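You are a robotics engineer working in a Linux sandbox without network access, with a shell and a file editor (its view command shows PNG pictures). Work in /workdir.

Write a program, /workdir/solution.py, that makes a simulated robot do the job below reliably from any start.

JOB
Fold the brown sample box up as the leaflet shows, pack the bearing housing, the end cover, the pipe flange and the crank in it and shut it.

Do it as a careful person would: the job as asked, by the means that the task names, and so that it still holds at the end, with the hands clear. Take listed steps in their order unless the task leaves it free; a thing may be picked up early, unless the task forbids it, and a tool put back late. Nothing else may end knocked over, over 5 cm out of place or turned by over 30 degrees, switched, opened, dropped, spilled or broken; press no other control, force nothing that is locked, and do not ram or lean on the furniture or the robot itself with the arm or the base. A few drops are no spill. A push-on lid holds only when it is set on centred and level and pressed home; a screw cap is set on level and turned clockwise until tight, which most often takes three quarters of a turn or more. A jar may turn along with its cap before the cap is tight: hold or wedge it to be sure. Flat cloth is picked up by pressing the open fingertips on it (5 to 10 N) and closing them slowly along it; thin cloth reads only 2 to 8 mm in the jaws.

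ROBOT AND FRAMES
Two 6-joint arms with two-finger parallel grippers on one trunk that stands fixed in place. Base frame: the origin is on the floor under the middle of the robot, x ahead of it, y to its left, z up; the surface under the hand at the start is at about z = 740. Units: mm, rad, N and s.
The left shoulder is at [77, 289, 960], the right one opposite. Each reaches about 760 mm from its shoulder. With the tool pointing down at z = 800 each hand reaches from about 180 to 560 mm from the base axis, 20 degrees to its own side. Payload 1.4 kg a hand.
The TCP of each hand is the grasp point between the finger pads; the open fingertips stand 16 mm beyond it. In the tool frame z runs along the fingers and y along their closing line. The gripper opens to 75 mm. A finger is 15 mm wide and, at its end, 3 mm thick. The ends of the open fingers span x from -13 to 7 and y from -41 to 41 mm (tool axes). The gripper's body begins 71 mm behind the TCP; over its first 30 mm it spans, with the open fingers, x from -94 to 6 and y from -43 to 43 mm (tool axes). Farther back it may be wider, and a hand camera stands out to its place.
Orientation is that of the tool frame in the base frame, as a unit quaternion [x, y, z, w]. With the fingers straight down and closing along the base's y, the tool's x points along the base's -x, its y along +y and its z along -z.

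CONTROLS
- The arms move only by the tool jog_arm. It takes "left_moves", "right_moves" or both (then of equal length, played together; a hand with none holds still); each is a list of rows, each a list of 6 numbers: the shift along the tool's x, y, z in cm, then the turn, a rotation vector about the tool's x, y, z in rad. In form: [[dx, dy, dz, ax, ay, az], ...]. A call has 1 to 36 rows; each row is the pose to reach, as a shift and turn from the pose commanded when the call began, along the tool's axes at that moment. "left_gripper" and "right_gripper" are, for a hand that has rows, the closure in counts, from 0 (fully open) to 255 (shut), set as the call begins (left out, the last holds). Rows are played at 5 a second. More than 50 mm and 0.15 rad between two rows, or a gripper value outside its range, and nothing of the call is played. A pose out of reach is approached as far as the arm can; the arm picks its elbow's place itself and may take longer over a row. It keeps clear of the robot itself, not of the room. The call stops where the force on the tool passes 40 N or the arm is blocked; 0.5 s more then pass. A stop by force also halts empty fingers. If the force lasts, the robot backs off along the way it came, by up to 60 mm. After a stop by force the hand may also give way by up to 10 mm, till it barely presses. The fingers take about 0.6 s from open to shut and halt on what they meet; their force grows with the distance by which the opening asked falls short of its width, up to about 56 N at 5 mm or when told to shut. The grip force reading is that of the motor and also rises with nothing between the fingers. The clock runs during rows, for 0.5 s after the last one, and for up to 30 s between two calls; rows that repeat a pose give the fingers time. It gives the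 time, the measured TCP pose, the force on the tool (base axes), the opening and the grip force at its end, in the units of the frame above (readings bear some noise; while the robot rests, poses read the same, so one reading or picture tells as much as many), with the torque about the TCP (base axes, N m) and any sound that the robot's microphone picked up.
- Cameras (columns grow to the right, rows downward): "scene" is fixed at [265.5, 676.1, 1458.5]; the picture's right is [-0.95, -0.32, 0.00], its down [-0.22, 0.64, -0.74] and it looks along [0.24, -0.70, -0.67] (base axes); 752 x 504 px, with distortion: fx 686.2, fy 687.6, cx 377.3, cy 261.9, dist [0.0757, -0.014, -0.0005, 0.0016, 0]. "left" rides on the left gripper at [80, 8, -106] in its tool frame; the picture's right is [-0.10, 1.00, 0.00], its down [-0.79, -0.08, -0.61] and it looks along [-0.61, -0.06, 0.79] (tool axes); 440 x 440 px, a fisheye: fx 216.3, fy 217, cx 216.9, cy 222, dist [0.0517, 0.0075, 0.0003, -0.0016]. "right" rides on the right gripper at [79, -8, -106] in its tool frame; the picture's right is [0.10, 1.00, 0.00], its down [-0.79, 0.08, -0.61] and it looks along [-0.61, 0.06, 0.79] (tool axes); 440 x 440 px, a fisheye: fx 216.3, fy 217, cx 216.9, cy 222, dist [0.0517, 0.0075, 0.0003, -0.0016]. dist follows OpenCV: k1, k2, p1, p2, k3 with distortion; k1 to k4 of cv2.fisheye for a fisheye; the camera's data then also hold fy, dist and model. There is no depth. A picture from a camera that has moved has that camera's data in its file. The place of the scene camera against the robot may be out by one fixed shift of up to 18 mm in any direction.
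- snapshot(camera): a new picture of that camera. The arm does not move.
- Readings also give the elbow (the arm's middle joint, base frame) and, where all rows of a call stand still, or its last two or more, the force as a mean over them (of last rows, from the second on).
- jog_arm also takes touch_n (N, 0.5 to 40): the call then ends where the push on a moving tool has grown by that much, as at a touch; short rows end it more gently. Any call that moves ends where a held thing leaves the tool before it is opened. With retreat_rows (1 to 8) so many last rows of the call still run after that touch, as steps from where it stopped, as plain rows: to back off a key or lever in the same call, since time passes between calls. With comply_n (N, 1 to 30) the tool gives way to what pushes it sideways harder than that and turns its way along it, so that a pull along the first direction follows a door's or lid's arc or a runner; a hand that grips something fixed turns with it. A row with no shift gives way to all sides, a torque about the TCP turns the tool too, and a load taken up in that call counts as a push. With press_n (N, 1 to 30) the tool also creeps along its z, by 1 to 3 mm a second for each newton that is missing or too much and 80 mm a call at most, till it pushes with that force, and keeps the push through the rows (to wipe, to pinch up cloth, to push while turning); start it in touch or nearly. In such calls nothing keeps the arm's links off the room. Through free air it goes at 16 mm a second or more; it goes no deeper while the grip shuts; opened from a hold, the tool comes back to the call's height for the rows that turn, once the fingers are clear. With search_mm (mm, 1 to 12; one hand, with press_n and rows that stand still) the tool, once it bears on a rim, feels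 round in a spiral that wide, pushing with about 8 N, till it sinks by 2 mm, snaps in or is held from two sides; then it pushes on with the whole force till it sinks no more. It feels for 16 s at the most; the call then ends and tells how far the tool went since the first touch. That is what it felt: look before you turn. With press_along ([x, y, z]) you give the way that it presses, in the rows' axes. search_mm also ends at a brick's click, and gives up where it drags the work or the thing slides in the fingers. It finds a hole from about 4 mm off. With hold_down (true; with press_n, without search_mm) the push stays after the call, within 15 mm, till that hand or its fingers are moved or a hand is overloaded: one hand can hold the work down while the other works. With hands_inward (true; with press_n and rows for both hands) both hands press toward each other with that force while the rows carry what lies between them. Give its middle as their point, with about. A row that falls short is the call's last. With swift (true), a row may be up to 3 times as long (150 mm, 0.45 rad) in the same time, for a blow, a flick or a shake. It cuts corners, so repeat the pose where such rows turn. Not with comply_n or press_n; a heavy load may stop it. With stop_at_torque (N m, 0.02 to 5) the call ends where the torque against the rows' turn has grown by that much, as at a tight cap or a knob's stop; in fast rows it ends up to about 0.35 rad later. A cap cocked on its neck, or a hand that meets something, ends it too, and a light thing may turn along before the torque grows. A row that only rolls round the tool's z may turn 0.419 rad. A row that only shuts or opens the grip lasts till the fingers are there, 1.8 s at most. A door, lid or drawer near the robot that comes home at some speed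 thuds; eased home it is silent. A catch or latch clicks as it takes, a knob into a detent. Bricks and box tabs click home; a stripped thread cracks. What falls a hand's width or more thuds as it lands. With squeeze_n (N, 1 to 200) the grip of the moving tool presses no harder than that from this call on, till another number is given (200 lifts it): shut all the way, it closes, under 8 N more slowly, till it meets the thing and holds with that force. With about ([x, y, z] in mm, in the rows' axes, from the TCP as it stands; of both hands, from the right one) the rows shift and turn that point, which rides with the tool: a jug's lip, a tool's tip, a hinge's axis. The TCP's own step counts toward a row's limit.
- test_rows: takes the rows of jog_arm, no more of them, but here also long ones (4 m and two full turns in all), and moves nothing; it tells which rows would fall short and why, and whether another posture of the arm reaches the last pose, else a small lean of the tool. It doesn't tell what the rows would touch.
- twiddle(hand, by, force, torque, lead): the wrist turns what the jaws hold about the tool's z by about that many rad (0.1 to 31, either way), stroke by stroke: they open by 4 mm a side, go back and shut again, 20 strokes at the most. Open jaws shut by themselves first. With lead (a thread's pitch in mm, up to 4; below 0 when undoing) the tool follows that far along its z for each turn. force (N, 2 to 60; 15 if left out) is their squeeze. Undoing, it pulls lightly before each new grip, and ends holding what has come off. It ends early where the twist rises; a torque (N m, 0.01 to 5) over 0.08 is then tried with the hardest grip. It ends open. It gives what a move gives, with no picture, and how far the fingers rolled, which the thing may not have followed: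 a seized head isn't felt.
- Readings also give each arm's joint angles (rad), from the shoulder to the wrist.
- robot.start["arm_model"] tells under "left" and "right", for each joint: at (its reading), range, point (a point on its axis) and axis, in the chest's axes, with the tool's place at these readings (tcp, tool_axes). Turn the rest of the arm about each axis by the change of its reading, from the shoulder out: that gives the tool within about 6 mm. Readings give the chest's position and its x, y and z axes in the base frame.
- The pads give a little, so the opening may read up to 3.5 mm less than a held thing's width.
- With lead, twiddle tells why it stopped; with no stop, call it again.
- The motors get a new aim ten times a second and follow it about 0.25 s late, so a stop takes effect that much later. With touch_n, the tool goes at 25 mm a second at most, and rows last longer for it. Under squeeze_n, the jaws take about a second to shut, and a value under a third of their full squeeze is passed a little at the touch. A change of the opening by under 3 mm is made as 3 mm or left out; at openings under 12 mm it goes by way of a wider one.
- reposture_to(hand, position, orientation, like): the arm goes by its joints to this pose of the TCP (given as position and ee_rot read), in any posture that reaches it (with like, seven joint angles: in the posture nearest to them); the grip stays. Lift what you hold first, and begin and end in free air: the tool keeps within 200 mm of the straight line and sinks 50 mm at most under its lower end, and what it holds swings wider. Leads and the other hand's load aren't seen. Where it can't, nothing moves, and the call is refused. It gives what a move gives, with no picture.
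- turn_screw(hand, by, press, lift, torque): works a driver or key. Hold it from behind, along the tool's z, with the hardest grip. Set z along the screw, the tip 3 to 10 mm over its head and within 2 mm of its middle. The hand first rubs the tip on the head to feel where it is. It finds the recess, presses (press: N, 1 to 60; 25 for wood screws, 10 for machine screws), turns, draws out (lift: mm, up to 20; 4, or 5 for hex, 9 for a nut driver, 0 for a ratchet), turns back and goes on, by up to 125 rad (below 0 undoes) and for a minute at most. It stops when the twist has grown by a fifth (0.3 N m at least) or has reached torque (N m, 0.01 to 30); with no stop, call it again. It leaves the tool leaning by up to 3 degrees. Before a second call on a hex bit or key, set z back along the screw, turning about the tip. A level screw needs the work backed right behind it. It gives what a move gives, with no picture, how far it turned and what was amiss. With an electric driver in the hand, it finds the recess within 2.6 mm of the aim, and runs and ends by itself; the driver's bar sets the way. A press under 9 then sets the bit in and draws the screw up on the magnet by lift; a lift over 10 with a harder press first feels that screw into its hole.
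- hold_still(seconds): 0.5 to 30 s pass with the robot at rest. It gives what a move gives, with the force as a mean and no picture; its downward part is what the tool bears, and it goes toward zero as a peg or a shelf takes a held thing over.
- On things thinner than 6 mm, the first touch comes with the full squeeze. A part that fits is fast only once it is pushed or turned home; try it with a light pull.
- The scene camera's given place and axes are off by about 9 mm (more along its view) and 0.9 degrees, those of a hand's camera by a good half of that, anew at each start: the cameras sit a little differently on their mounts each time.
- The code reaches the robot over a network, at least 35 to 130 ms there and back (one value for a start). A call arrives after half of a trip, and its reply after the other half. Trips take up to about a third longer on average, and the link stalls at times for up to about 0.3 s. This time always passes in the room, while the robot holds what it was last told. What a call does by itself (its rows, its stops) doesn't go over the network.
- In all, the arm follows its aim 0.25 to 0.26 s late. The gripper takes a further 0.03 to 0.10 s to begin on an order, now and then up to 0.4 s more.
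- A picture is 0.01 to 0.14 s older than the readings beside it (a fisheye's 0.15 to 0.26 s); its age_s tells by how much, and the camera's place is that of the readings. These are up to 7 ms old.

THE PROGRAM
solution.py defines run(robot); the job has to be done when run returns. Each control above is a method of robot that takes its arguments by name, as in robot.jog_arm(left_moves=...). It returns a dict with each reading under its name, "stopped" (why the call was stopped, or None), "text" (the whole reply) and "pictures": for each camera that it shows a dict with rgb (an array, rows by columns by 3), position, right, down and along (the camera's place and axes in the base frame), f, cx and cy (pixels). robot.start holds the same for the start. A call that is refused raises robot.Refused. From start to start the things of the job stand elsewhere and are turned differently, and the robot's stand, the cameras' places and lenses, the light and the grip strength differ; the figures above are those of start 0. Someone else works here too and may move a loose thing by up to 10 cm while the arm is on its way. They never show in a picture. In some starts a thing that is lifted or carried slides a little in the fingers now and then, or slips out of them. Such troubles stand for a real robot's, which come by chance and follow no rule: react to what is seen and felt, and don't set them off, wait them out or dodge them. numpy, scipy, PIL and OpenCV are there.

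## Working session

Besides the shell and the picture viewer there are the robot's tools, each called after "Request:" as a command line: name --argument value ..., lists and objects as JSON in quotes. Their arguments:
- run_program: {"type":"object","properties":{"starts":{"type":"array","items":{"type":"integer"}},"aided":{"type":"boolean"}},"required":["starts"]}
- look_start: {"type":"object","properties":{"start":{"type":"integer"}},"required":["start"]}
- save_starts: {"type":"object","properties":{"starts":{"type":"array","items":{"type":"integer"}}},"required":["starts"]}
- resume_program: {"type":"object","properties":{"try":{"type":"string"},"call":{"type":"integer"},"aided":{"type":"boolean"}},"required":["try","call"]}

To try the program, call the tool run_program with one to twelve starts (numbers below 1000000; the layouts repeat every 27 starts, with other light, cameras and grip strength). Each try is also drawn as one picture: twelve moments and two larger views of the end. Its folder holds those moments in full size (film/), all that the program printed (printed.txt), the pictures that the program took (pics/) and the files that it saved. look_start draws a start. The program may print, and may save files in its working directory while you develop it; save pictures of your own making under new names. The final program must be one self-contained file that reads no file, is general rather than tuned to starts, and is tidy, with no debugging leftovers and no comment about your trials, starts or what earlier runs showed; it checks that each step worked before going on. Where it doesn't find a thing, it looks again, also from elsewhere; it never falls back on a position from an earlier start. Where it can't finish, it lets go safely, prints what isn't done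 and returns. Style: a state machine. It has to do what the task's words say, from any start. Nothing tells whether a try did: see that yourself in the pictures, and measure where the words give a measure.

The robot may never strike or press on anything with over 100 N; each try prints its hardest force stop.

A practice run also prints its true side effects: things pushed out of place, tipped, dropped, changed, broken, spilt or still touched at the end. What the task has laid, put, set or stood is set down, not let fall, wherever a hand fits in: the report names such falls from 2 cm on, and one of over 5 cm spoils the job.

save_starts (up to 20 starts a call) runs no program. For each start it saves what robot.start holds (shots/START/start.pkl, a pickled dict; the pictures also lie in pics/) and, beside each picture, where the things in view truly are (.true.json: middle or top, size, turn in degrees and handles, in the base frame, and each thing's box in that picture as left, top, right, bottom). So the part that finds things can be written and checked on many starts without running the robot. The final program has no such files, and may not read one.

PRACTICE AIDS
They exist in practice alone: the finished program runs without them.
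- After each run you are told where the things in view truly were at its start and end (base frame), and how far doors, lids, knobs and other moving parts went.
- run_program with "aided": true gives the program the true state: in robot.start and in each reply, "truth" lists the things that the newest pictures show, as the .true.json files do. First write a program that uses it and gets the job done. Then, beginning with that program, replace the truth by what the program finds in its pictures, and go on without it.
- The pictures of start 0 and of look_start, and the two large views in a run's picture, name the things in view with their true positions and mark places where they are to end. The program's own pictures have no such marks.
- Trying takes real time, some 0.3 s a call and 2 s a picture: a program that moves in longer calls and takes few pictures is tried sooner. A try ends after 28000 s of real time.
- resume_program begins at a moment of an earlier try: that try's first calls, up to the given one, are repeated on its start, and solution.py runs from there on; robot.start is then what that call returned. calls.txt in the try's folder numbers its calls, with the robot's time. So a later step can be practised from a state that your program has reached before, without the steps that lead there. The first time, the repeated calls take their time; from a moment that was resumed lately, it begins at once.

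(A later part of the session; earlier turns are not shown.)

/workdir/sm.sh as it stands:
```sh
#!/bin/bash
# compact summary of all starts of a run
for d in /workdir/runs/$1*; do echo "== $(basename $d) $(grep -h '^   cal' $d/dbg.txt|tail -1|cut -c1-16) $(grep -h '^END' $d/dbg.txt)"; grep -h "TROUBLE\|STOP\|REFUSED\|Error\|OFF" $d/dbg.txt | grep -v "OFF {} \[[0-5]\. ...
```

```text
truly, at the start (base frame, mm): brown sample box middle [458.0, -85.0, 741.0], turned -67.0 degrees; bearing housing middle [591.0, 312.0, 751.0], turned -77.0 degrees; brown sample box inside top [460.0, -84.0, 743.0], turned -67.0 degrees; end cover middle [510.0, 140.0, 751.0], turned -38.0 degrees; pipe flange middle [391.0, -357.0, 752.0], turned 22.0 degrees; crank middle [682.0, -233.0, 751.0], turned 72.0 degrees; brown sample box inner wall middle [327.0, -139.0, 741.0], turned to 0.0 degrees (shut 90.0, open 0.0); brown sample box right front ear middle [413.0, -229.0, 741.0], turned to 0.0 degrees (shut 90.0, open 0.0); brown sample box wall top middle [348.0, -131.0, 741.0], turned to -0.0 degrees (shut 90.0, open 0.0); brown sample box front wall middle [369.0, -122.0, 741.0], turned to -0.0 degrees (shut 90.0, open 0.0); brown sample box left front ear middle [324.0, -15.0, 741.0], turned to 0.0 degrees (shut 90.0, open 0.0); brown sample box left side middle [414.0, 22.0, 741.0], turned to 0.0 degrees (shut 90.0, open 0.0); brown sample box right side middle [503.0, -192.0, 741.0], turned to 0.0 degrees (shut 90.0, open 0.0); brown sample box left back ear middle [502.0, 59.0, 741.0], turned to 0.0 degrees (shut 90.0, open 0.0); brown sample box right back ear middle [591.0, -155.0, 741.0], turned to 0.0 degrees (shut 90.0, open 0.0); brown sample box back wall middle [547.0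, -48.0, 741.0], turned to -0.0 degrees (shut 90.0, open 0.0)
truly, at the end (base frame, mm): brown sample box inside top [414.0, -1.0, 743.0], turned 90.0 degrees; brown sample box left side middle [416.0, -97.0, 761.0], turned to 91.1 degrees (shut 90.0, open 0.0); brown sample box right side middle [416.0, 95.0, 761.0], turned to 90.9 degrees (shut 90.0, open 0.0); brown sample box right lid wing middle [413.0, 92.0, 762.0], turned to 87.3 degrees (shut 90.0, open 0.0); brown sample box back wall middle [339.0, -1.0, 761.0], turned to 90.7 degrees (shut 90.0, open 0.0); brown sample box lid middle [411.0, -1.0, 777.0], turned to 92.1 degrees (shut 90.0, open 0.0); brown sample box wall top middle [489.0, -1.0, 781.0], turned to 80.7 degrees (shut 90.0, open 0.0); brown sample box inner wall middle [485.0, -1.0, 762.0], turned to 98.1 degrees (shut 90.0, open 0.0); brown sample box front wall middle [492.0, -1.0, 761.0], turned to 89.3 degrees (shut 90.0, open 0.0)
truly, parts that move: brown sample box inner wall turns from 90 (shut) to 0 (open) degrees: 0 at the start, 0 to 109.7 on the way, 98.1 at the end; brown sample box right front ear turns from 90 (shut) to 0 (open) degrees: 0 at the start, -77.7 to 150.8 on the way, 89.5 at the end; brown sample box wall top turns from 90 (shut) to 0 (open) degrees: -0 at the start, -0.9 to 98.2 on the way, 80.7 at the end; brown sample box front wall turns from 90 (shut) to 0 (open) degrees: -0 at the start, -0.7 to 91.6 on the way, 89.3 at the end; brown sample box left front ear turns from 90 (shut) to 0 (open) degrees: 0 at the start, -78.8 to 154.4 on the way, 89.5 at the end; brown sample box left side turns from 90 (shut) to 0 (open) degrees: 0 at the start, 0 to 160.6 on the way, 91.1 at the end; brown sample box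 right side turns from 90 (shut) to 0 (open) degrees: 0 at the start, 0 to 160.3 on the way, 90.9 at the end; brown sample box left back ear turns from 90 (shut) to 0 (open) degrees: 0 at the start, -78.8 to 163.4 on the way, 93.9 at the end

start 233: the program ran to its end; ended at 1251 s after 718 calls; force stops 0; side effects: none; picture: runs/082_start233/film.png
truly, at the start (base frame, mm): brown sample box middle [446.0, -44.0, 741.0], turned 68.0 degrees; bearing housing middle [418.0, 219.0, 751.0], turned 69.0 degrees; brown sample box inside top [445.0, -44.0, 743.0], turned 68.0 degrees; end cover middle [547.0, 192.0, 751.0], turned -63.0 degrees; pipe flange middle [363.0, -366.0, 752.0], turned -72.0 degrees; crank middle [261.0, -276.0, 751.0], turned -73.0 degrees; brown sample box lid middle [272.0, 26.0, 741.0], turned to -0.0 degrees (shut 90.0, open 0.0); brown sample box right lid wing middle [310.0, 125.0, 741.0], turned to 0.0 degrees (shut 90.0, open 0.0); brown sample box lid flap middle [192.0, 58.0, 741.0], turned to 0.0 degrees (shut 90.0, open 0.0); brown sample box back wall middle [357.0, -8.0, 741.0], turned to -0.0 degrees (shut 90.0, open 0.0); brown sample box right back ear middle [401.0, 99.0, 741.0], turned to 0.0 degrees (shut 90.0, open 0.0); brown sample box left lid wing middle [230.0, -72.0, 741.0], turned to 0.0 degrees (shut 90.0, open 0.0); brown sample box left back ear middle [314.0, -116.0, 741.0], turned to 0.0 degrees (shut 90.0, open 0.0); brown sample box left side middle [403.0, -152.0, 741.0], turned to 0.0 degrees (shut 90.0, open 0.0); brown sample box right side middle [490.0, 63.0, 741.0], turned to 0.0 degrees (shut 90.0, open 0.0); brown sample box left front ear middle [493.0, -188.0,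 741.0], turned to 0.0 degrees (shut 90.0, open 0.0)
truly, at the end (base frame, mm): brown sample box inside top [426.0, -8.0, 743.0], turned 90.0 degrees; brown sample box left side middle [428.0, -104.0, 761.0], turned to 91.2 degrees (shut 90.0, open 0.0); brown sample box right side middle [427.0, 88.0, 761.0], turned to 90.0 degrees (shut 90.0, open 0.0); brown sample box right lid wing middle [425.0, 85.0, 762.0], turned to 87.2 degrees (shut 90.0, open 0.0); brown sample box back wall middle [351.0, -8.0, 761.0], turned to 90.6 degrees (shut 90.0, open 0.0); brown sample box lid middle [423.0, -8.0, 777.0], turned to 92.2 degrees (shut 90.0, open 0.0); brown sample box wall top middle [501.0, -8.0, 781.0], turned to 80.3 degrees (shut 90.0, open 0.0); brown sample box inner wall middle [497.0, -8.0, 763.0], turned to 98.5 degrees (shut 90.0, open 0.0); brown sample box front wall middle [505.0, -8.0, 761.0], turned to 89.3 degrees (shut 90.0, open 0.0)
truly, parts that move: brown sample box lid turns from 90 (shut) to 0 (open) degrees: -0 at the start, -0.7 to 92.2 on the way, 92.2 at the end; brown sample box right lid wing turns from 90 (shut) to 0 (open) degrees: 0 at the start, 0 to 100 on the way, 87.2 at the end; brown sample box lid flap turns from 90 (shut) to 0 (open) degrees: 0 at the start, 0 to 172 on the way, 98.8 at the end; brown sample box back wall turns from 90 (shut) to 0 (open) degrees: -0 at the start, -0.4 to 90.7 on the way, 90.6 at the end; brown sample box right back ear turns from 90 (shut) to 0 (open) degrees: 0 at the start, -77.9 to 152 on the way, 90 at the end; brown sample box left lid wing turns from 90 (shut) to 0 (open) degrees: 0 at the start, 0 to 97.9 on the way, 87.4 at the end; brown sample box left back ear turns from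 90 (shut) to 0 (open) degrees: 0 at the start, -78.9 to 158.8 on the way, 91.2 at the end; brown sample box left side turns from 90 (shut) to 0 (open) degrees: 0 at the start, 0 to 160.7 on the way, 91.2 at the end

start 234: the program ran to its end; ended at 1241 s after 718 calls; force stops 1, the hardest at 40 N; side effects: none; picture: runs/082_start234/film.png
truly, at the start (base frame, mm): brown sample box middle [402.0, 18.0, 741.0], turned -117.0 degrees; bearing housing middle [307.0, 214.0, 751.0], turned -41.0 degrees; brown sample box inside top [404.0, 17.0, 743.0], turned -117.0 degrees; end cover middle [432.0, 205.0, 751.0], turned -115.0 degrees; pipe flange middle [426.0, -309.0, 752.0], turned 89.0 degrees; crank middle [392.0, -198.0, 751.0], turned 109.0 degrees; brown sample box right side middle [349.0, -85.0, 741.0], turned to 0.0 degrees (shut 90.0, open 0.0); brown sample box right front ear middle [262.0, -40.0, 741.0], turned to 0.0 degrees (shut 90.0, open 0.0); brown sample box wall top middle [296.0, 73.0, 741.0], turned to 0.0 degrees (shut 90.0, open 0.0); brown sample box front wall middle [317.0, 63.0, 741.0], turned to -0.0 degrees (shut 90.0, open 0.0); brown sample box inner wall middle [276.0, 83.0, 741.0], turned to 0.0 degrees (shut 90.0, open 0.0); brown sample box right back ear middle [434.0, -128.0, 741.0], turned to 0.0 degrees (shut 90.0, open 0.0); brown sample box left front ear middle [369.0, 166.0, 741.0], turned to 0.0 degrees (shut 90.0, open 0.0); brown sample box left side middle [456.0, 121.0, 741.0], turned to 0.0 degrees (shut 90.0, open 0.0); brown sample box back wall middle [488.0, -26.0, 741.0], turned to -0.0 degrees (shut 90.0, open 0.0); brown sample box right lid wing middle [522.0, -164.0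, 741.0], turned to 0.0 degrees (shut 90.0, open 0.0)
truly, at the end (base frame, mm): brown sample box inside top [416.0, -4.0, 743.0], turned 90.0 degrees; brown sample box left side middle [417.0, -100.0, 761.0], turned to 90.4 degrees (shut 90.0, open 0.0); brown sample box right side middle [418.0, 93.0, 761.0], turned to 90.0 degrees (shut 90.0, open 0.0); brown sample box right lid wing middle [415.0, 89.0, 762.0], turned to 87.2 degrees (shut 90.0, open 0.0); brown sample box back wall middle [341.0, -3.0, 761.0], turned to 90.7 degrees (shut 90.0, open 0.0); brown sample box lid middle [413.0, -4.0, 777.0], turned to 92.1 degrees (shut 90.0, open 0.0); brown sample box wall top middle [491.0, -4.0, 781.0], turned to 80.7 degrees (shut 90.0, open 0.0); brown sample box inner wall middle [487.0, -4.0, 762.0], turned to 98.1 degrees (shut 90.0, open 0.0); brown sample box front wall middle [494.0, -4.0, 761.0], turned to 89.3 degrees (shut 90.0, open 0.0)
truly, parts that move: brown sample box right side turns from 90 (shut) to 0 (open) degrees: 0 at the start, 0 to 160.5 on the way, 90 at the end; brown sample box right front ear turns from 90 (shut) to 0 (open) degrees: 0 at the start, -78.5 to 149.6 on the way, 89.5 at the end; brown sample box wall top turns from 90 (shut) to 0 (open) degrees: 0 at the start, -1.1 to 97.8 on the way, 80.7 at the end; brown sample box front wall turns from 90 (shut) to 0 (open) degrees: -0 at the start, -0.6 to 91.2 on the way, 89.3 at the end; brown sample box inner wall turns from 90 (shut) to 0 (open) degrees: 0 at the start, 0 to 109.1 on the way, 98.1 at the end; brown sample box right back ear turns from 90 (shut) to 0 (open) degrees: 0 at the start, -78.5 to 162.8 on the way, 93.8 at the end; brown sample box left front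 ear turns from 90 (shut) to 0 (open) degrees: 0 at the start, -78.7 to 145.3 on the way, 89.5 at the end; brown sample box left side turns from 90 (shut) to 0 (open) degrees: 0 at the start, 0 to 160.6 on the way, 90.4 at the end
sides: stopped in row 6 (left hand): the force on the tool passed its limit at 40 N (the readings are from after the stop); the commanded pose is now the measured one
pack: stopped in row 10 (left hand): the held thing left the tool; the commanded pose is now the measured one

start 235: the program ran to its end; ended at 1311 s after 752 calls; force stops 0; side effects: none; picture: runs/082_start235/film.png
truly, at the start (base frame, mm): brown sample box middle [493.0, 70.0, 741.0], turned 107.0 degrees; bearing housing middle [381.0, 284.0, 751.0], turned 63.0 degrees; brown sample box inside top [491.0, 69.0, 743.0], turned 107.0 degrees; end cover middle [469.0, 319.0, 751.0], turned 131.0 degrees; pipe flange middle [379.0, -179.0, 752.0], turned 53.0 degrees; crank middle [350.0, -295.0, 751.0], turned 82.0 degrees; brown sample box right back ear middle [367.0, 152.0, 741.0], turned to 0.0 degrees (shut 90.0, open 0.0); brown sample box right lid wing middle [280.0, 114.0, 741.0], turned to 0.0 degrees (shut 90.0, open 0.0); brown sample box right side middle [458.0, 180.0, 741.0], turned to 0.0 degrees (shut 90.0, open 0.0); brown sample box left lid wing middle [344.0, -89.0, 741.0], turned to 0.0 degrees (shut 90.0, open 0.0); brown sample box back wall middle [401.0, 41.0, 741.0], turned to -0.0 degrees (shut 90.0, open 0.0); brown sample box lid middle [314.0, 13.0, 741.0], turned to 0.0 degrees (shut 90.0, open 0.0); brown sample box lid flap middle [232.0, -13.0, 741.0], turned to -0.0 degrees (shut 90.0, open 0.0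); brown sample box left back ear middle [437.0, -69.0, 741.0], turned to 0.0 degrees (shut 90.0, open 0.0); brown sample box right front ear middle [551.0, 209.0, 741.0], turned to 0.0 degrees (shut 90.0, open 0.0); brown sample box front wall middle [585.0, 99.0, 741.0], turned to -0.0 degrees (shut 90.0, open 0.0)
truly, at the end (base frame, mm): brown sample box inside top [413.0, 4.0, 743.0], turned 91.0 degrees; brown sample box right side middle [413.0, 100.0, 761.0], turned to 91.0 degrees (shut 90.0, open 0.0); brown sample box right lid wing middle [411.0, 97.0, 762.0], turned to 87.3 degrees (shut 90.0, open 0.0); brown sample box left side middle [417.0, -92.0, 761.0], turned to 90.1 degrees (shut 90.0, open 0.0); brown sample box left lid wing middle [414.0, -89.0, 762.0], turned to 87.2 degrees (shut 90.0, open 0.0); brown sample box back wall middle [339.0, 3.0, 761.0], turned to 90.6 degrees (shut 90.0, open 0.0); brown sample box lid middle [411.0, 4.0, 777.0], turned to 92.2 degrees (shut 90.0, open 0.0); brown sample box wall top middle [489.0, 5.0, 781.0], turned to 80.4 degrees (shut 90.0, open 0.0); brown sample box inner wall middle [485.0, 5.0, 763.0], turned to 98.4 degrees (shut 90.0, open 0.0); brown sample box front wall middle [492.0, 5.0, 761.0], turned to 89.3 degrees (shut 90.0, open 0.0)
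truly, parts that move: brown sample box right back ear turns from 90 (shut) to 0 (open) degrees: 0 at the start, -78.5 to 157.8 on the way, 90.8 at the end; brown sample box right lid wing turns from 90 (shut) to 0 (open) degrees: 0 at the start, 0 to 90.9 on the way, 87.3 at the end; brown sample box right side turns from 90 (shut) to 0 (open) degrees: 0 at the start, 0 to 160.5 on the way, 91 at the end; brown sample box left lid wing turns from 90 (shut) to 0 (open) degrees: 0 at the start, 0 to 95.2 on the way, 87.2 at the end; brown sample box back wall turns from 90 (shut) to 0 (open) degrees: -0 at the start, -0.2 to 90.7 on the way, 90.6 at the end; brown sample box lid turns from 90 (shut) to 0 (open) degrees: 0 at the start, -0.6 to 92.2 on the way, 92.2 at the end; brown sample box lid flap turns from 90 (shut) to 0 (open) degrees: -0 at the start, -0 to 172 on the way, 99.3 at the end; brown sample box left back ear turns from 90 (shut) to 0 (open) degrees: 0 at the start, -78.9 to 154.4 on the way, 90 at the end
survey: the views of the blank disagree

start 236: the program ran to its end; ended at 1240 s after 711 calls; force stops 0; side effects: none; picture: runs/082_start236/film.png
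truly, at the start (base frame, mm): brown sample box middle [368.0, 31.0, 741.0], turned -109.0 degrees; bearing housing middle [400.0, 444.0, 751.0], turned -66.0 degrees; brown sample box inside top [370.0, 30.0, 743.0], turned -109.0 degrees; end cover middle [363.0, 265.0, 751.0], turned -45.0 degrees; pipe flange middle [350.0, -287.0, 752.0], turned 80.0 degrees; crank middle [337.0, -190.0, 751.0], turned -83.0 degrees; brown sample box right side middle [331.0, -79.0, 741.0], turned to 0.0 degrees (shut 90.0, open 0.0); brown sample box left front ear middle [314.0, 172.0, 741.0], turned to 0.0 degrees (shut 90.0, open 0.0); brown sample box left side middle [406.0, 141.0, 741.0], turned to 0.0 degrees (shut 90.0, open 0.0); brown sample box right front ear middle [239.0, -47.0, 741.0], turned to 0.0 degrees (shut 90.0, open 0.0); brown sample box right back ear middle [421.0, -110.0, 741.0], turned to 0.0 degrees (shut 90.0, open 0.0); brown sample box front wall middle [277.0, 62.0, 741.0], turned to -0.0 degrees (shut 90.0, open 0.0); brown sample box back wall middle [459.0, 0.0, 741.0], turned to -0.0 degrees (shut 90.0, open 0.0); brown sample box wall top middle [255.0, 69.0, 741.0], turned to 0.0 degrees (shut 90.0, open 0.0); brown sample box left back ear middle [496.0, 109.0, 741.0], turned to 0.0 degrees (shut 90.0, open 0.0); brown sample box inner wall middle [234.0, 76.0, 741.0], turned to 0.0 degrees (shut 90.0, open 0.0)
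truly, at the end (base frame, mm): brown sample box inside top [409.0, 1.0, 743.0], turned 90.0 degrees; brown sample box left side middle [411.0, -95.0, 761.0], turned to 91.3 degrees (shut 90.0, open 0.0); brown sample box right side middle [410.0, 97.0, 761.0], turned to 90.2 degrees (shut 90.0, open 0.0); brown sample box right lid wing middle [408.0, 93.0, 762.0], turned to 87.2 degrees (shut 90.0, open 0.0); brown sample box back wall middle [334.0, 1.0, 761.0], turned to 90.7 degrees (shut 90.0, open 0.0); brown sample box lid middle [406.0, 1.0, 777.0], turned to 92.1 degrees (shut 90.0, open 0.0); brown sample box wall top middle [484.0, 1.0, 781.0], turned to 81.5 degrees (shut 90.0, open 0.0); brown sample box inner wall middle [480.0, 1.0, 762.0], turned to 97.3 degrees (shut 90.0, open 0.0); brown sample box front wall middle [487.0, 1.0, 761.0], turned to 89.3 degrees (shut 90.0, open 0.0)
truly, parts that move: brown sample box right side turns from 90 (shut) to 0 (open) degrees: 0 at the start, 0 to 160.4 on the way, 90.2 at the end; brown sample box left front ear turns from 90 (shut) to 0 (open) degrees: 0 at the start, -77.7 to 154.8 on the way, 89.5 at the end; brown sample box left side turns from 90 (shut) to 0 (open) degrees: 0 at the start, 0 to 160.3 on the way, 91.3 at the end; brown sample box right front ear turns from 90 (shut) to 0 (open) degrees: 0 at the start, -78 to 147.7 on the way, 89.5 at the end; brown sample box right back ear turns from 90 (shut) to 0 (open) degrees: 0 at the start, -78 to 164.4 on the way, 94.8 at the end; brown sample box front wall turns from 90 (shut) to 0 (open) degrees: -0 at the start, -0.6 to 91.4 on the way, 89.3 at the end; brown sample box back wall turns from 90 (shut) to 0 (open) degrees: -0 at the start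, -0.5 to 90.8 on the way, 90.7 at the end; brown sample box wall top turns from 90 (shut) to 0 (open) degrees: 0 at the start, -1 to 98 on the way, 81.5 at the end

start 237: the program ran to its end; ended at 1411 s after 813 calls; force stops 0; side effects: none; picture: runs/082_start237/film.png
truly, at the start (base frame, mm): brown sample box middle [527.0, -146.0, 741.0], turned 122.0 degrees; bearing housing middle [401.0, 129.0, 751.0], turned 118.0 degrees; brown sample box inside top [525.0, -147.0, 743.0], turned 122.0 degrees; end cover middle [587.0, 265.0, 751.0], turned 166.0 degrees; pipe flange middle [469.0, -418.0, 752.0], turned -66.0 degrees; crank middle [598.0, -340.0, 751.0], turned -16.0 degrees; brown sample box lid flap middle [293.0, -289.0, 741.0], turned to 0.0 degrees (shut 90.0, open 0.0); brown sample box lid middle [367.0, -244.0, 741.0], turned to 0.0 degrees (shut 90.0, open 0.0); brown sample box right lid wing middle [309.0, -154.0, 741.0], turned to 0.0 degrees (shut 90.0, open 0.0); brown sample box left lid wing middle [421.0, -336.0, 741.0], turned to 0.0 degrees (shut 90.0, open 0.0); brown sample box back wall middle [445.0, -196.0, 741.0], turned to -0.0 degrees (shut 90.0, open 0.0); brown sample box right back ear middle [385.0, -97.0, 741.0], turned to 0.0 degrees (shut 90.0, open 0.0); brown sample box left back ear middle [506.0, -295.0, 741.0], turned to 0.0 degrees (shut 90.0, open 0.0); brown sample box right side middle [466.0, -47.0, 741.0], turned to 0.0 degrees (shut 90.0, open 0.0); brown sample box left side middle [588.0, -245.0, 741.0], turned to 0.0 degrees (shut 90.0, open 0.0); brown sample box front wall middle [609.0, -96.0, 741.0], turned to -0.0 degrees (shut 90.0, open 0.0)
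truly, at the end (base frame, mm): brown sample box inside top [420.0, -8.0, 743.0], turned 90.0 degrees; brown sample box left side middle [423.0, -103.0, 761.0], turned to 91.7 degrees (shut 90.0, open 0.0); brown sample box right side middle [422.0, 89.0, 761.0], turned to 90.4 degrees (shut 90.0, open 0.0); brown sample box right lid wing middle [419.0, 85.0, 762.0], turned to 87.2 degrees (shut 90.0, open 0.0); brown sample box back wall middle [346.0, -8.0, 761.0], turned to 90.6 degrees (shut 90.0, open 0.0); brown sample box lid middle [417.0, -8.0, 777.0], turned to 92.3 degrees (shut 90.0, open 0.0); brown sample box wall top middle [496.0, -7.0, 781.0], turned to 81.0 degrees (shut 90.0, open 0.0); brown sample box inner wall middle [492.0, -7.0, 762.0], turned to 97.8 degrees (shut 90.0, open 0.0); brown sample box front wall middle [499.0, -7.0, 761.0], turned to 89.3 degrees (shut 90.0, open 0.0)
truly, parts that move: brown sample box lid flap turns from 90 (shut) to 0 (open) degrees: 0 at the start, 0 to 172 on the way, 101.6 at the end; brown sample box lid turns from 90 (shut) to 0 (open) degrees: 0 at the start, -0.5 to 92.3 on the way, 92.3 at the end; brown sample box right lid wing turns from 90 (shut) to 0 (open) degrees: 0 at the start, 0 to 99.5 on the way, 87.2 at the end; brown sample box left lid wing turns from 90 (shut) to 0 (open) degrees: 0 at the start, 0 to 105.3 on the way, 87.5 at the end; brown sample box back wall turns from 90 (shut) to 0 (open) degrees: -0 at the start, -0.5 to 90.7 on the way, 90.6 at the end; brown sample box right back ear turns from 90 (shut) to 0 (open) degrees: 0 at the start, -77.6 to 149 on the way, 89.9 at the end; brown sample box left back ear turns from 90 (shut) to 0 (open) degrees: 0 at the start, -77.8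 to 149.8 on the way, 89.9 at the end; brown sample box right side turns from 90 (shut) to 0 (open) degrees: 0 at the start, 0 to 160.3 on the way, 90.4 at the end
clear: the end cover isn't in the fingers
```

```bash
cd /workdir && cp -r src src_082 && ./sm.sh 082 150 12; grep -h "RESYNC" runs/082*/dbg.txt | head; grep -h "^   cal" runs/082*/dbg.txt | cut -c1-30 | tr '\n' ';'
```

```text
== 082_start223    cal 15 2.9769 END None [2, 5, 2, 6, 8, 6, 4, 2, 9, 2, 6, 3] calls 766 clock 1268.4 real 1209
      1   TROUBLE survey the views of the blank disagree 
      1     OFF {'LF': -8} [1.  0.3]
      1     OFF {'LB': -10, 'RB': -19} [1.2 0. ]
      1     OFF {'RB': -17} [0.2 0.2]
      1     OFF {'RB': -15} [1.1 0.1]
      1     OFF {'RB': -16} [1.9 0.2]
      1     OFF {'RB': -16} [1.8 0.1]
      1     OFF {'LW': -21} [1.2 0.1]
      1     OFF {'LW': -21} [1.4 0.4]
    true (416,-1,89.9) LS90 RS90 LF90 RF90 LB94 RB95 F89 T81 I98 B91 L92 LW87 RW87 FL98
== 082_start226    cal 17 2.3432 END None [2, 5, 2, 6, 7, 6, 3, 2, 9, 2, 6, 3] calls 760 clock 1244.9 real 1238
      1   TROUBLE survey the views of the blank disagree 
      1     OFF {'F': 7} [3.2 0.3]
      1    STOP 464 stopped in row 2 (right hand): the held thing left the tool; the commanded pose is now the measured one
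      1     OFF {'LF': -9} [2.8 0. ]
      1     OFF {'RB': -20} [2.3 0.3]
      1     OFF {'RB': -16} [1.8 0.4]
      1     OFF {'RB': -17} [1.  0.4]
      1     OFF {'RB': -16} [1.2 0.2]
      1     OFF {'LW': -24, 'RW': -24} [0.4 0.2]
      1     OFF {'LW': -23, 'RW': -23} [1.1 0.2]
    true (420,0,90.1) LS90 RS90 LF90 RF90 LB92 RB97 F89 T81 I98 B91 L92 LW87 RW87 FL99
== 082_start228    cal 15 2.4173 END None [1, 5, 4, 6, 8, 5, 4, 2, 9, 2, 7, 3] calls 762 clock 1324.7 real 1264
      1   TROUBLE clear the end cover isn't in the fingers 
      1    STOP 99 stopped in row 3 (right hand): the held thing left the tool; the commanded pose is now the measured one
      1   TROUBLE clear stopped in row 3 (right hand): the held thing left the tool; the commanded pose is now the measured one 
      1     OFF {'LB': -13} [1.3 0.1]
      1     OFF {'LB': 12, 'RB': -12} [0.1 0. ]
      1     OFF {'LB': 15, 'RB': -10} [1.8 0.1]
      1     OFF {'LB': 16, 'RB': -10} [2.6 0.2]
      1    STOP 429 stopped in row 2 (right hand): the held thing left the tool; the commanded pose is now the measured one
      1    STOP 458 stopped in row 6 (left hand): the force on the tool passed its limit at 40 N (the readings are from after the stop); the commanded pose is
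      1   TROUBLE flap stopped in row 6 (left hand): the force on the tool passed its limit at 40 N (the readings are from after the stop); the commanded pose
      1     OFF {'RB': -11} [1.5 0.5]
      1     OFF {'RB': -11} [0.5 0.1]
    true (417,3,89.4) LS92 RS91 LF90 RF90 LB91 RB90 F89 T82 I97 B91 L92 LW87 RW87 FL99
== 082_start229    cal 12 1.3711 END None [1, 5, 2, 5, 7, 6, 3, 2, 10, 2, 8, 4] calls 743 clock 1241.5 real 1226
      1     OFF {'LB': 8} [1.2 0. ]
      1     OFF {'LB': 12} [0.6 0. ]
      1     OFF {'RB': -10} [2.1 0.4]
      1   TROUBLE pack the bearing housing isn't in the fingers 
      1    STOP 634 stopped in row 3 (left hand): the held thing left the tool; the commanded pose is now the measured one
      1   TROUBLE pack stopped in row 3 (left hand): the held thing left the tool; the commanded pose is now the measured one 
      1     OFF {'B': -39, 'L': -10, 'LW': -13, 'RW': -15} [0.8 0.5]
      1     OFF {'LW': 16, 'RW': 19} [1.6 0.3]
      1     OFF {'LW': 19, 'RW': 19} [2.  0.1]
    true (421,-5,91.0) LS92 RS90 LF90 RF90 LB90 RB90 F89 T81 I98 B91 L92 LW87 RW87 FL98
== 082_start230    cal 17 1.7410 END None [2, 4, 3, 5, 7, 6, 4, 2, 9, 2, 6, 3] calls 741 clock 1241.2 real 1191
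      1   TROUBLE survey the views of the blank disagree 
      1     OFF {'LF': -8} [1.3 0.2]
      1     OFF {'F': 7} [2.4 0.5]
      1     OFF {'RB': -18} [1.  0.2]
      1     OFF {'RB': -16} [0.7 0.2]
      1     OFF {'RB': -13} [0.8 0.2]
      1     OFF {'RB': -17} [1.4 0.1]
      1     OFF {'LW': -20, 'RW': -23} [1.1 0.2]
      1     OFF {'LW': -18, 'RW': -23} [0.4 0.1]
    true (415,-3,90.2) LS92 RS90 LF90 RF90 LB90 RB95 F89 T81 I98 B91 L92 LW87 RW87 FL98
== 082_start231    cal 15 1.9379 END None [1, 5, 2, 6, 8, 6, 4, 2, 9, 2, 6, 3] calls 722 clock 1230.3 real 1220
      1     OFF {'LB': -8} [1.9 0.2]
      1     OFF {'RB': -7} [1.3 0. ]
      1     OFF {'RB': -8} [1.7 0.4]
      1     OFF {'RB': -9} [2.7 0.4]
      1     OFF {'F': 9} [1.4 0.1]
      1     OFF {'RF': -7} [1.5 0. ]
      1     OFF {'RB': -12} [2.1 0.3]
      1     OFF {'RB': -7} [3. 0.]
      1     OFF {'RB': 7} [2.  0.1]
      1     OFF {'LW': -18, 'RW': -22} [2.5 0.4]
      1     OFF {'LW': -16, 'RW': -22} [4.3 0.3]
    true (423,-5,90.4) LS92 RS90 LF90 RF90 LB90 RB90 F89 T80 I98 B90 L92 LW87 RW87 FL102
== 082_start232    cal 17 2.4294 END None [1, 4, 2, 5, 7, 6, 4, 2, 9, 2, 6, 3] calls 685 clock 1193.8 real 1129
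      1     OFF {'LF': -11} [1.4 0. ]
      1     OFF {'LF': -10} [1.4 0. ]
      1     OFF {'RB': -16} [1.9 0.1]
      1     OFF {'LW': -21, 'RW': -24} [0.1 0. ]
      1     OFF {'LW': -19, 'RW': -23} [0.4 0.2]
    true (414,-1,90.1) LS91 RS91 LF90 RF90 LB94 RB92 F89 T81 I98 B91 L92 LW87 RW87 FL101
== 082_start233    cal 15 1.9643 END None [1, 4, 2, 5, 7, 6, 4, 2, 9, 2, 6, 5] calls 718 clock 1251.4 real 1192
      1     OFF {'LB': -14} [0.6 0. ]
      1     OFF {'LB': -12} [0.6 0.1]
      1     OFF {'LB': -9} [1.2 0.1]
      1     OFF {'LB': -9} [0.6 0.1]
      1     OFF {'RF': -8} [1.8 0.4]
      1     OFF {'B': -45, 'RW': -8} [0.3 0.1]
      1     OFF {'B': 20, 'L': -24, 'LW': 17} [1.4 0.2]
      1     OFF {'LW': -20, 'RW': -21} [1.6 0.1]
      1     OFF {'LW': -18, 'RW': -21} [1.1 0.3]
    true (427,-4,91.0) LS91 RS90 LF90 RF90 LB91 RB90 F89 T80 I98 B91 L92 LW87 RW87 FL99
== 082_start234    cal 16 2.1584 END None [1, 5, 3, 6, 7, 6, 3, 2, 9, 2, 7, 3] calls 718 clock 1241.1 real 1179
      1    STOP 152 stopped in row 6 (left hand): the force on the tool passed its limit at 40 N (the readings are from after the stop); the commanded pose is
      1   TROUBLE sides stopped in row 6 (left hand): the force on the tool passed its limit at 40 N (the readings are from after the stop); the commanded pos
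      1     OFF {'LB': -8, 'RB': -15} [1.4 0.3]
      1     OFF {'RB': 7} [1.2 0. ]
      1    STOP 629 stopped in row 10 (left hand): the held thing left the tool; the commanded pose is now the measured one
      1   TROUBLE pack stopped in row 10 (left hand): the held thing left the tool; the commanded pose is now the measured one 
      1     OFF {'LW': -21, 'RW': -20} [1.1 0.1]
      1     OFF {'LW': -21, 'RW': -20} [2.2 0.1]
    true (420,-3,89.5) LS90 RS90 LF90 RF90 LB91 RB94 F89 T81 I98 B91 L92 LW87 RW87 FL99
== 082_start235    cal 16 2.4466 END None [2, 5, 2, 6, 7, 6, 3, 2, 9, 2, 6, 3] calls 752 clock 1310.6 real 1235
      1   TROUBLE survey the views of the blank disagree 
      1     OFF {'RF': 8, 'RB': 11} [2.3 0.1]
      1     OFF {'RB': 10} [1.6 0.1]
      1     OFF {'RB': 10} [1.3 0. ]
      1     OFF {'F': 9} [3.1 0.7]
      1     OFF {'LB': -15, 'RB': -11} [1.3 0.2]
      1     OFF {'LB': -15} [0.6 0.1]
      1     OFF {'LB': -10, 'RB': 7} [0.1 0.2]
      1     OFF {'RB': 8} [2.1 0.1]
      1     OFF {'LB': -19, 'RB': 8} [0.7 0.2]
      1     OFF {'LB': -10, 'RB': 8} [0.8 0.1]
      1     OFF {'LB': -7, 'RB': 7} [0.8 0. ]
    true (420,5,90.6) LS90 RS91 LF90 RF90 LB90 RB91 F89 T80 I98 B91 L92 LW87 RW87 FL99
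== 082_start236    cal 16 3.2633 END None [1, 4, 3, 6, 7, 6, 4, 2, 10, 2, 6, 3] calls 711 clock 1240.4 real 1211
      1     OFF {'LF': -9} [0.1 0.1]
      1     OFF {'LF': -9, 'RF': 10} [0.5 0.1]
      1     OFF {'LW': -21} [0.4 0. ]
      1     OFF {'LW': -20} [2.9 0.1]
    true (415,-3,89.8) LS91 RS90 LF90 RF90 LB93 RB95 F89 T82 I97 B91 L92 LW87 RW87 FL101
== 082_start237    cal 17 2.4702 END None [1, 5, 6, 5, 8, 6, 4, 2, 10, 5, 6, 3] calls 813 clock 1411.5 real 1302
      1   TROUBLE clear the end cover isn't in the fingers 
      1     OFF {'RB': -11} [1.2 0.2]
      1     OFF {'RB': -12} [0.4 0.1]
      1     OFF {'RB': -13} [1.  0.1]
      1     OFF {'RB': -7} [0.8 0.1]
      1     OFF {'RB': -13} [0.3 0. ]
      1     OFF {'RB': -10} [0.5 0.3]
      1     OFF {'RB': -9} [0.9 0. ]
      1     OFF {'RB': -9} [2.4 0.2]
      1     OFF {'LW': -22} [2.  0.1]
      1     OFF {'LW': -20} [1.2 0. ]
    true (420,-8,90.4) LS92 RS90 LF90 RF90 LB90 RB90 F89 T81 I98 B91 L92 LW88 RW87 FL102
   cal 15 4.516161884979995;   cal 15 2.976970202280093;   cal 15 5.122345871718903;   cal 17 2.3432314193081747;   cal 15 2.417344566459006;   cal 12 1.3711228200339067;   cal 17 4.534971392200862;   cal 17 1.7410248634133274;   cal 15 1.9379581321943757;   cal 17 2.4294634076545165;   cal 15 1.9643080096775767;   cal 16 2.158420041238559;   cal 16 4.019435802621418;   cal 16 2.446682163780197;   cal 16 3.2633943118272555;   cal 17 2.470246900795988;
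```

View /workdir/runs/082_start228/film.png

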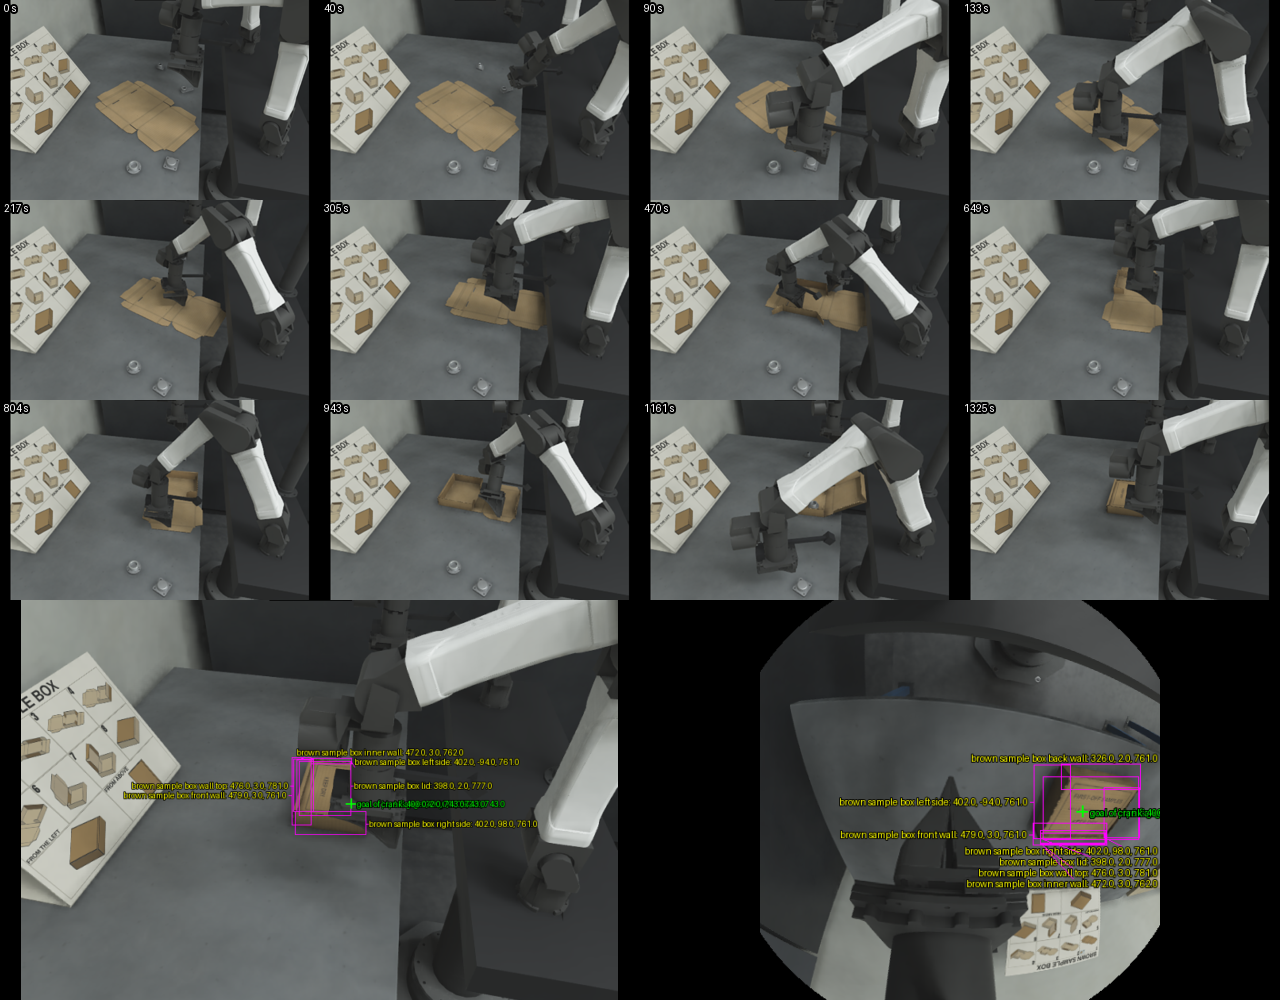

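```bash
cd /workdir && for s in 229 233; do echo == $s; awk '/ shut #1/{f=1} f' runs/082_start$s/dbg.txt | cut -c1-150; done; echo; echo == 237; awk '/ wings #1/{f=1} / pack #2/{f=0} f' runs/082_start237/dbg.txt | grep -v "measure\|follow\|touched\|pinched\|rolled\|peak" | cut -c1-150 | tail -42
```

```text
== 229
694 t=1164 shut #1
   > lower_lid
709 t=1186 shut #2
    measure wide=False share 0.75 2.8s
    seen (421,-3,91.3) LS91 RS91 LF90 RF90 LB90 RB91 F89 T80 I99 B51 L11 LW37 RW42 FL100
    true (422,-3,90.7) LS92 RS90 LF90 RF90 LB90 RB86 F89 T81 I98 B91 L20 LW51 RW57 FL98
    OFF {'B': -39, 'L': -10, 'LW': -13, 'RW': -15} [0.8 0.5]
   > lower_lid
728 t=1214 shut #3
    measure wide=False share 0.86 3.0s
    seen (420,-4,91.3) LS94 RS93 LF90 RF90 LB90 RB91 F89 T80 I99 B92 L59 LW106 RW106 FL100
    true (421,-5,91.0) LS92 RS90 LF90 RF90 LB90 RB90 F89 T81 I98 B91 L60 LW90 RW87 FL98
    OFF {'LW': 16, 'RW': 19} [1.6 0.3]
   > press_lid left
      736 l lid pressed [ 46.2 -35.5  36. ] F [-0.2 -0.1 -8.5] w 0.0
738 t=1234 shut #4
    measure wide=False share 0.92 1.9s
    seen (423,-4,91.2) LS93 RS95 LF90 RF90 LB90 RB91 F89 T80 I99 B90 L92 LW106 RW106 FL100
    true (421,-5,91.0) LS92 RS90 LF90 RF90 LB90 RB90 F89 T81 I98 B91 L92 LW87 RW87 FL98
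    OFF {'LW': 19, 'RW': 19} [2.  0.1]
END None [1, 5, 2, 5, 7, 6, 3, 2, 10, 2, 8, 4] calls 743 clock 1241.5 real 1226
== 233
650 t=1143 shut #1
   > lower_lid
665 t=1166 shut #2
    measure wide=False share 0.88 2.8s
    seen (427,-2,90.9) LS91 RS89 LF90 RF90 LB93 RB92 F89 T80 I99 B45 L18 LW47 RW48 FL101
    true (427,-2,91.0) LS92 RS90 LF90 RF90 LB91 RB88 F89 T80 I99 B91 L20 LW50 RW56 FL99
    OFF {'B': -45, 'RW': -8} [0.3 0.1]
   > lower_lid
684 t=1195 shut #3
    measure wide=False share 0.62 2.9s
    seen (427,-3,91.2) LS93 RS89 LF90 RF90 LB93 RB92 F89 T80 I99 B111 L33 LW106 RW86 FL101
    true (428,-4,91.0) LS92 RS90 LF90 RF90 LB91 RB90 F89 T80 I99 B90 L57 LW89 RW87 FL99
    OFF {'B': 20, 'L': -24, 'LW': 17} [1.4 0.2]
   > lower_lid
703 t=1224 shut #4
    measure wide=False share 0.92 2.8s
    seen (426,-5,91.0) LS93 RS89 LF90 RF90 LB93 RB92 F89 T80 I99 B86 L80 LW69 RW66 FL101
    true (427,-5,90.9) LS92 RS90 LF90 RF90 LB91 RB89 F89 T80 I99 B86 L82 LW89 RW87 FL99
    OFF {'LW': -20, 'RW': -21} [1.6 0.1]
   > press_lid left
      711 l lid pressed [ 46.3 -35.5  36.2] F [ 0.3  0.7 -4.7] w 0.0
713 t=1243 shut #5
    measure wide=False share 0.83 2.4s
    seen (427,-3,90.7) LS92 RS93 LF90 RF90 LB93 RB92 F89 T80 I99 B92 L92 LW69 RW66 FL101
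    true (427,-4,91.0) LS91 RS90 LF90 RF90 LB91 RB90 F89 T80 I98 B91 L92 LW87 RW87 FL99
    OFF {'LW': -18, 'RW': -21} [1.1 0.3]
END None [1, 4, 2, 5, 7, 6, 4, 2, 9, 2, 6, 5] calls 718 clock 1251.4 real 1192

== 237
    seen (538,-15,83.6) LS93 RS91 LF90 RF90 LB87 RB62 F89 T80 I99 RW55 FL100
    true (537,-16,83.5) LS92 RS90 LF90 RF90 LB86 RB70 F89 T81 I98 RW56 FL98
    OFF {'RB': -7} [0.8 0.1]
   > lift right left wing
623 t=1063 wings #8
    seen (537,-17,83.6) LS93 RS92 LF90 RF90 LB86 RB56 F89 T80 I99 LW6 RW55 FL100
    true (537,-17,83.6) LS92 RS90 LF90 RF90 LB86 RB70 F89 T81 I98 LW4 RW56 FL98
    OFF {'RB': -13} [0.3 0. ]
   > lift right left wing
637 t=1084 wings #9
    seen (537,-18,83.5) LS93 RS91 LF90 RF90 LB89 RB60 F89 T80 I99 LW19 RW55 FL100
    true (537,-18,83.8) LS92 RS90 LF90 RF90 LB86 RB70 F89 T81 I98 LW20 RW56 FL98
    OFF {'RB': -10} [0.5 0.3]
   > sweep right left wing
655 t=1113 wings #10
    seen (537,-17,83.5) LS92 RS91 LF90 RF90 LB86 RB61 F89 T80 I99 LW58 RW55 FL100
    true (536,-18,83.5) LS92 RS90 LF90 RF90 LB86 RB70 F89 T81 I98 LW60 RW56 FL98
    OFF {'RB': -9} [0.9 0. ]
659 t=1116 back #1
   carry left 13
665 t=1132 back #2
    seen (421,-5,89.9) LS92 RS92 LF90 RF90 LB86 RB61 F89 T80 I99 LW58 RW55 FL100
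    true (423,-6,89.7) LS92 RS91 LF90 RF90 LB86 RB70 F89 T81 I98 LW60 RW56 FL98
    OFF {'RB': -9} [2.4 0.2]
   > tuck_ear right back ear left
      facing -46.43699940042689 43.508393155040324 [-70.   -0.    2.8]
682 t=1165 back #3
    seen (420,-5,89.9) LS91 RS91 LF90 RF90 LB86 RB92 F89 T80 I99 LW58 RW55 FL100
    true (423,-6,89.7) LS92 RS89 LF90 RF90 LB86 RB89 F89 T81 I98 LW60 RW56 FL98
   carry left 13
692 t=1188 back #4
    seen (533,-17,84.8) LS92 RS92 LF90 RF90 LB86 RB92 F89 T80 I99 LW58 RW55 FL100
    true (535,-18,84.7) LS92 RS91 LF90 RF90 LB86 RB89 F89 T81 I98 LW59 RW56 FL98
   > raise_lid left right wing
      702 l gripped [ 97.1 224.6  12.2] F [-0.4  0.1 -0.4] w 2.5
      704 l pulled [ 95.9  78.3 139.5] F [ 1.4 -3.1 -1.1] w 3.6
      705 l lowered [ 97.6 172.5 101. ] F [-0.5  1.2  0.8] w 2.9
709 t=1223 back #5
    seen (537,-19,84.6) LS91 RS92 LF90 RF90 LB86 RB92 F89 T80 I99 B34 LW58 RW55 FL100
    true (535,-19,84.7) LS92 RS90 LF90 RF90 LB87 RB89 F89 T81 I98 B35 LW59 RW56 FL99
713 t=1228 pack #1
   carry left 13
```

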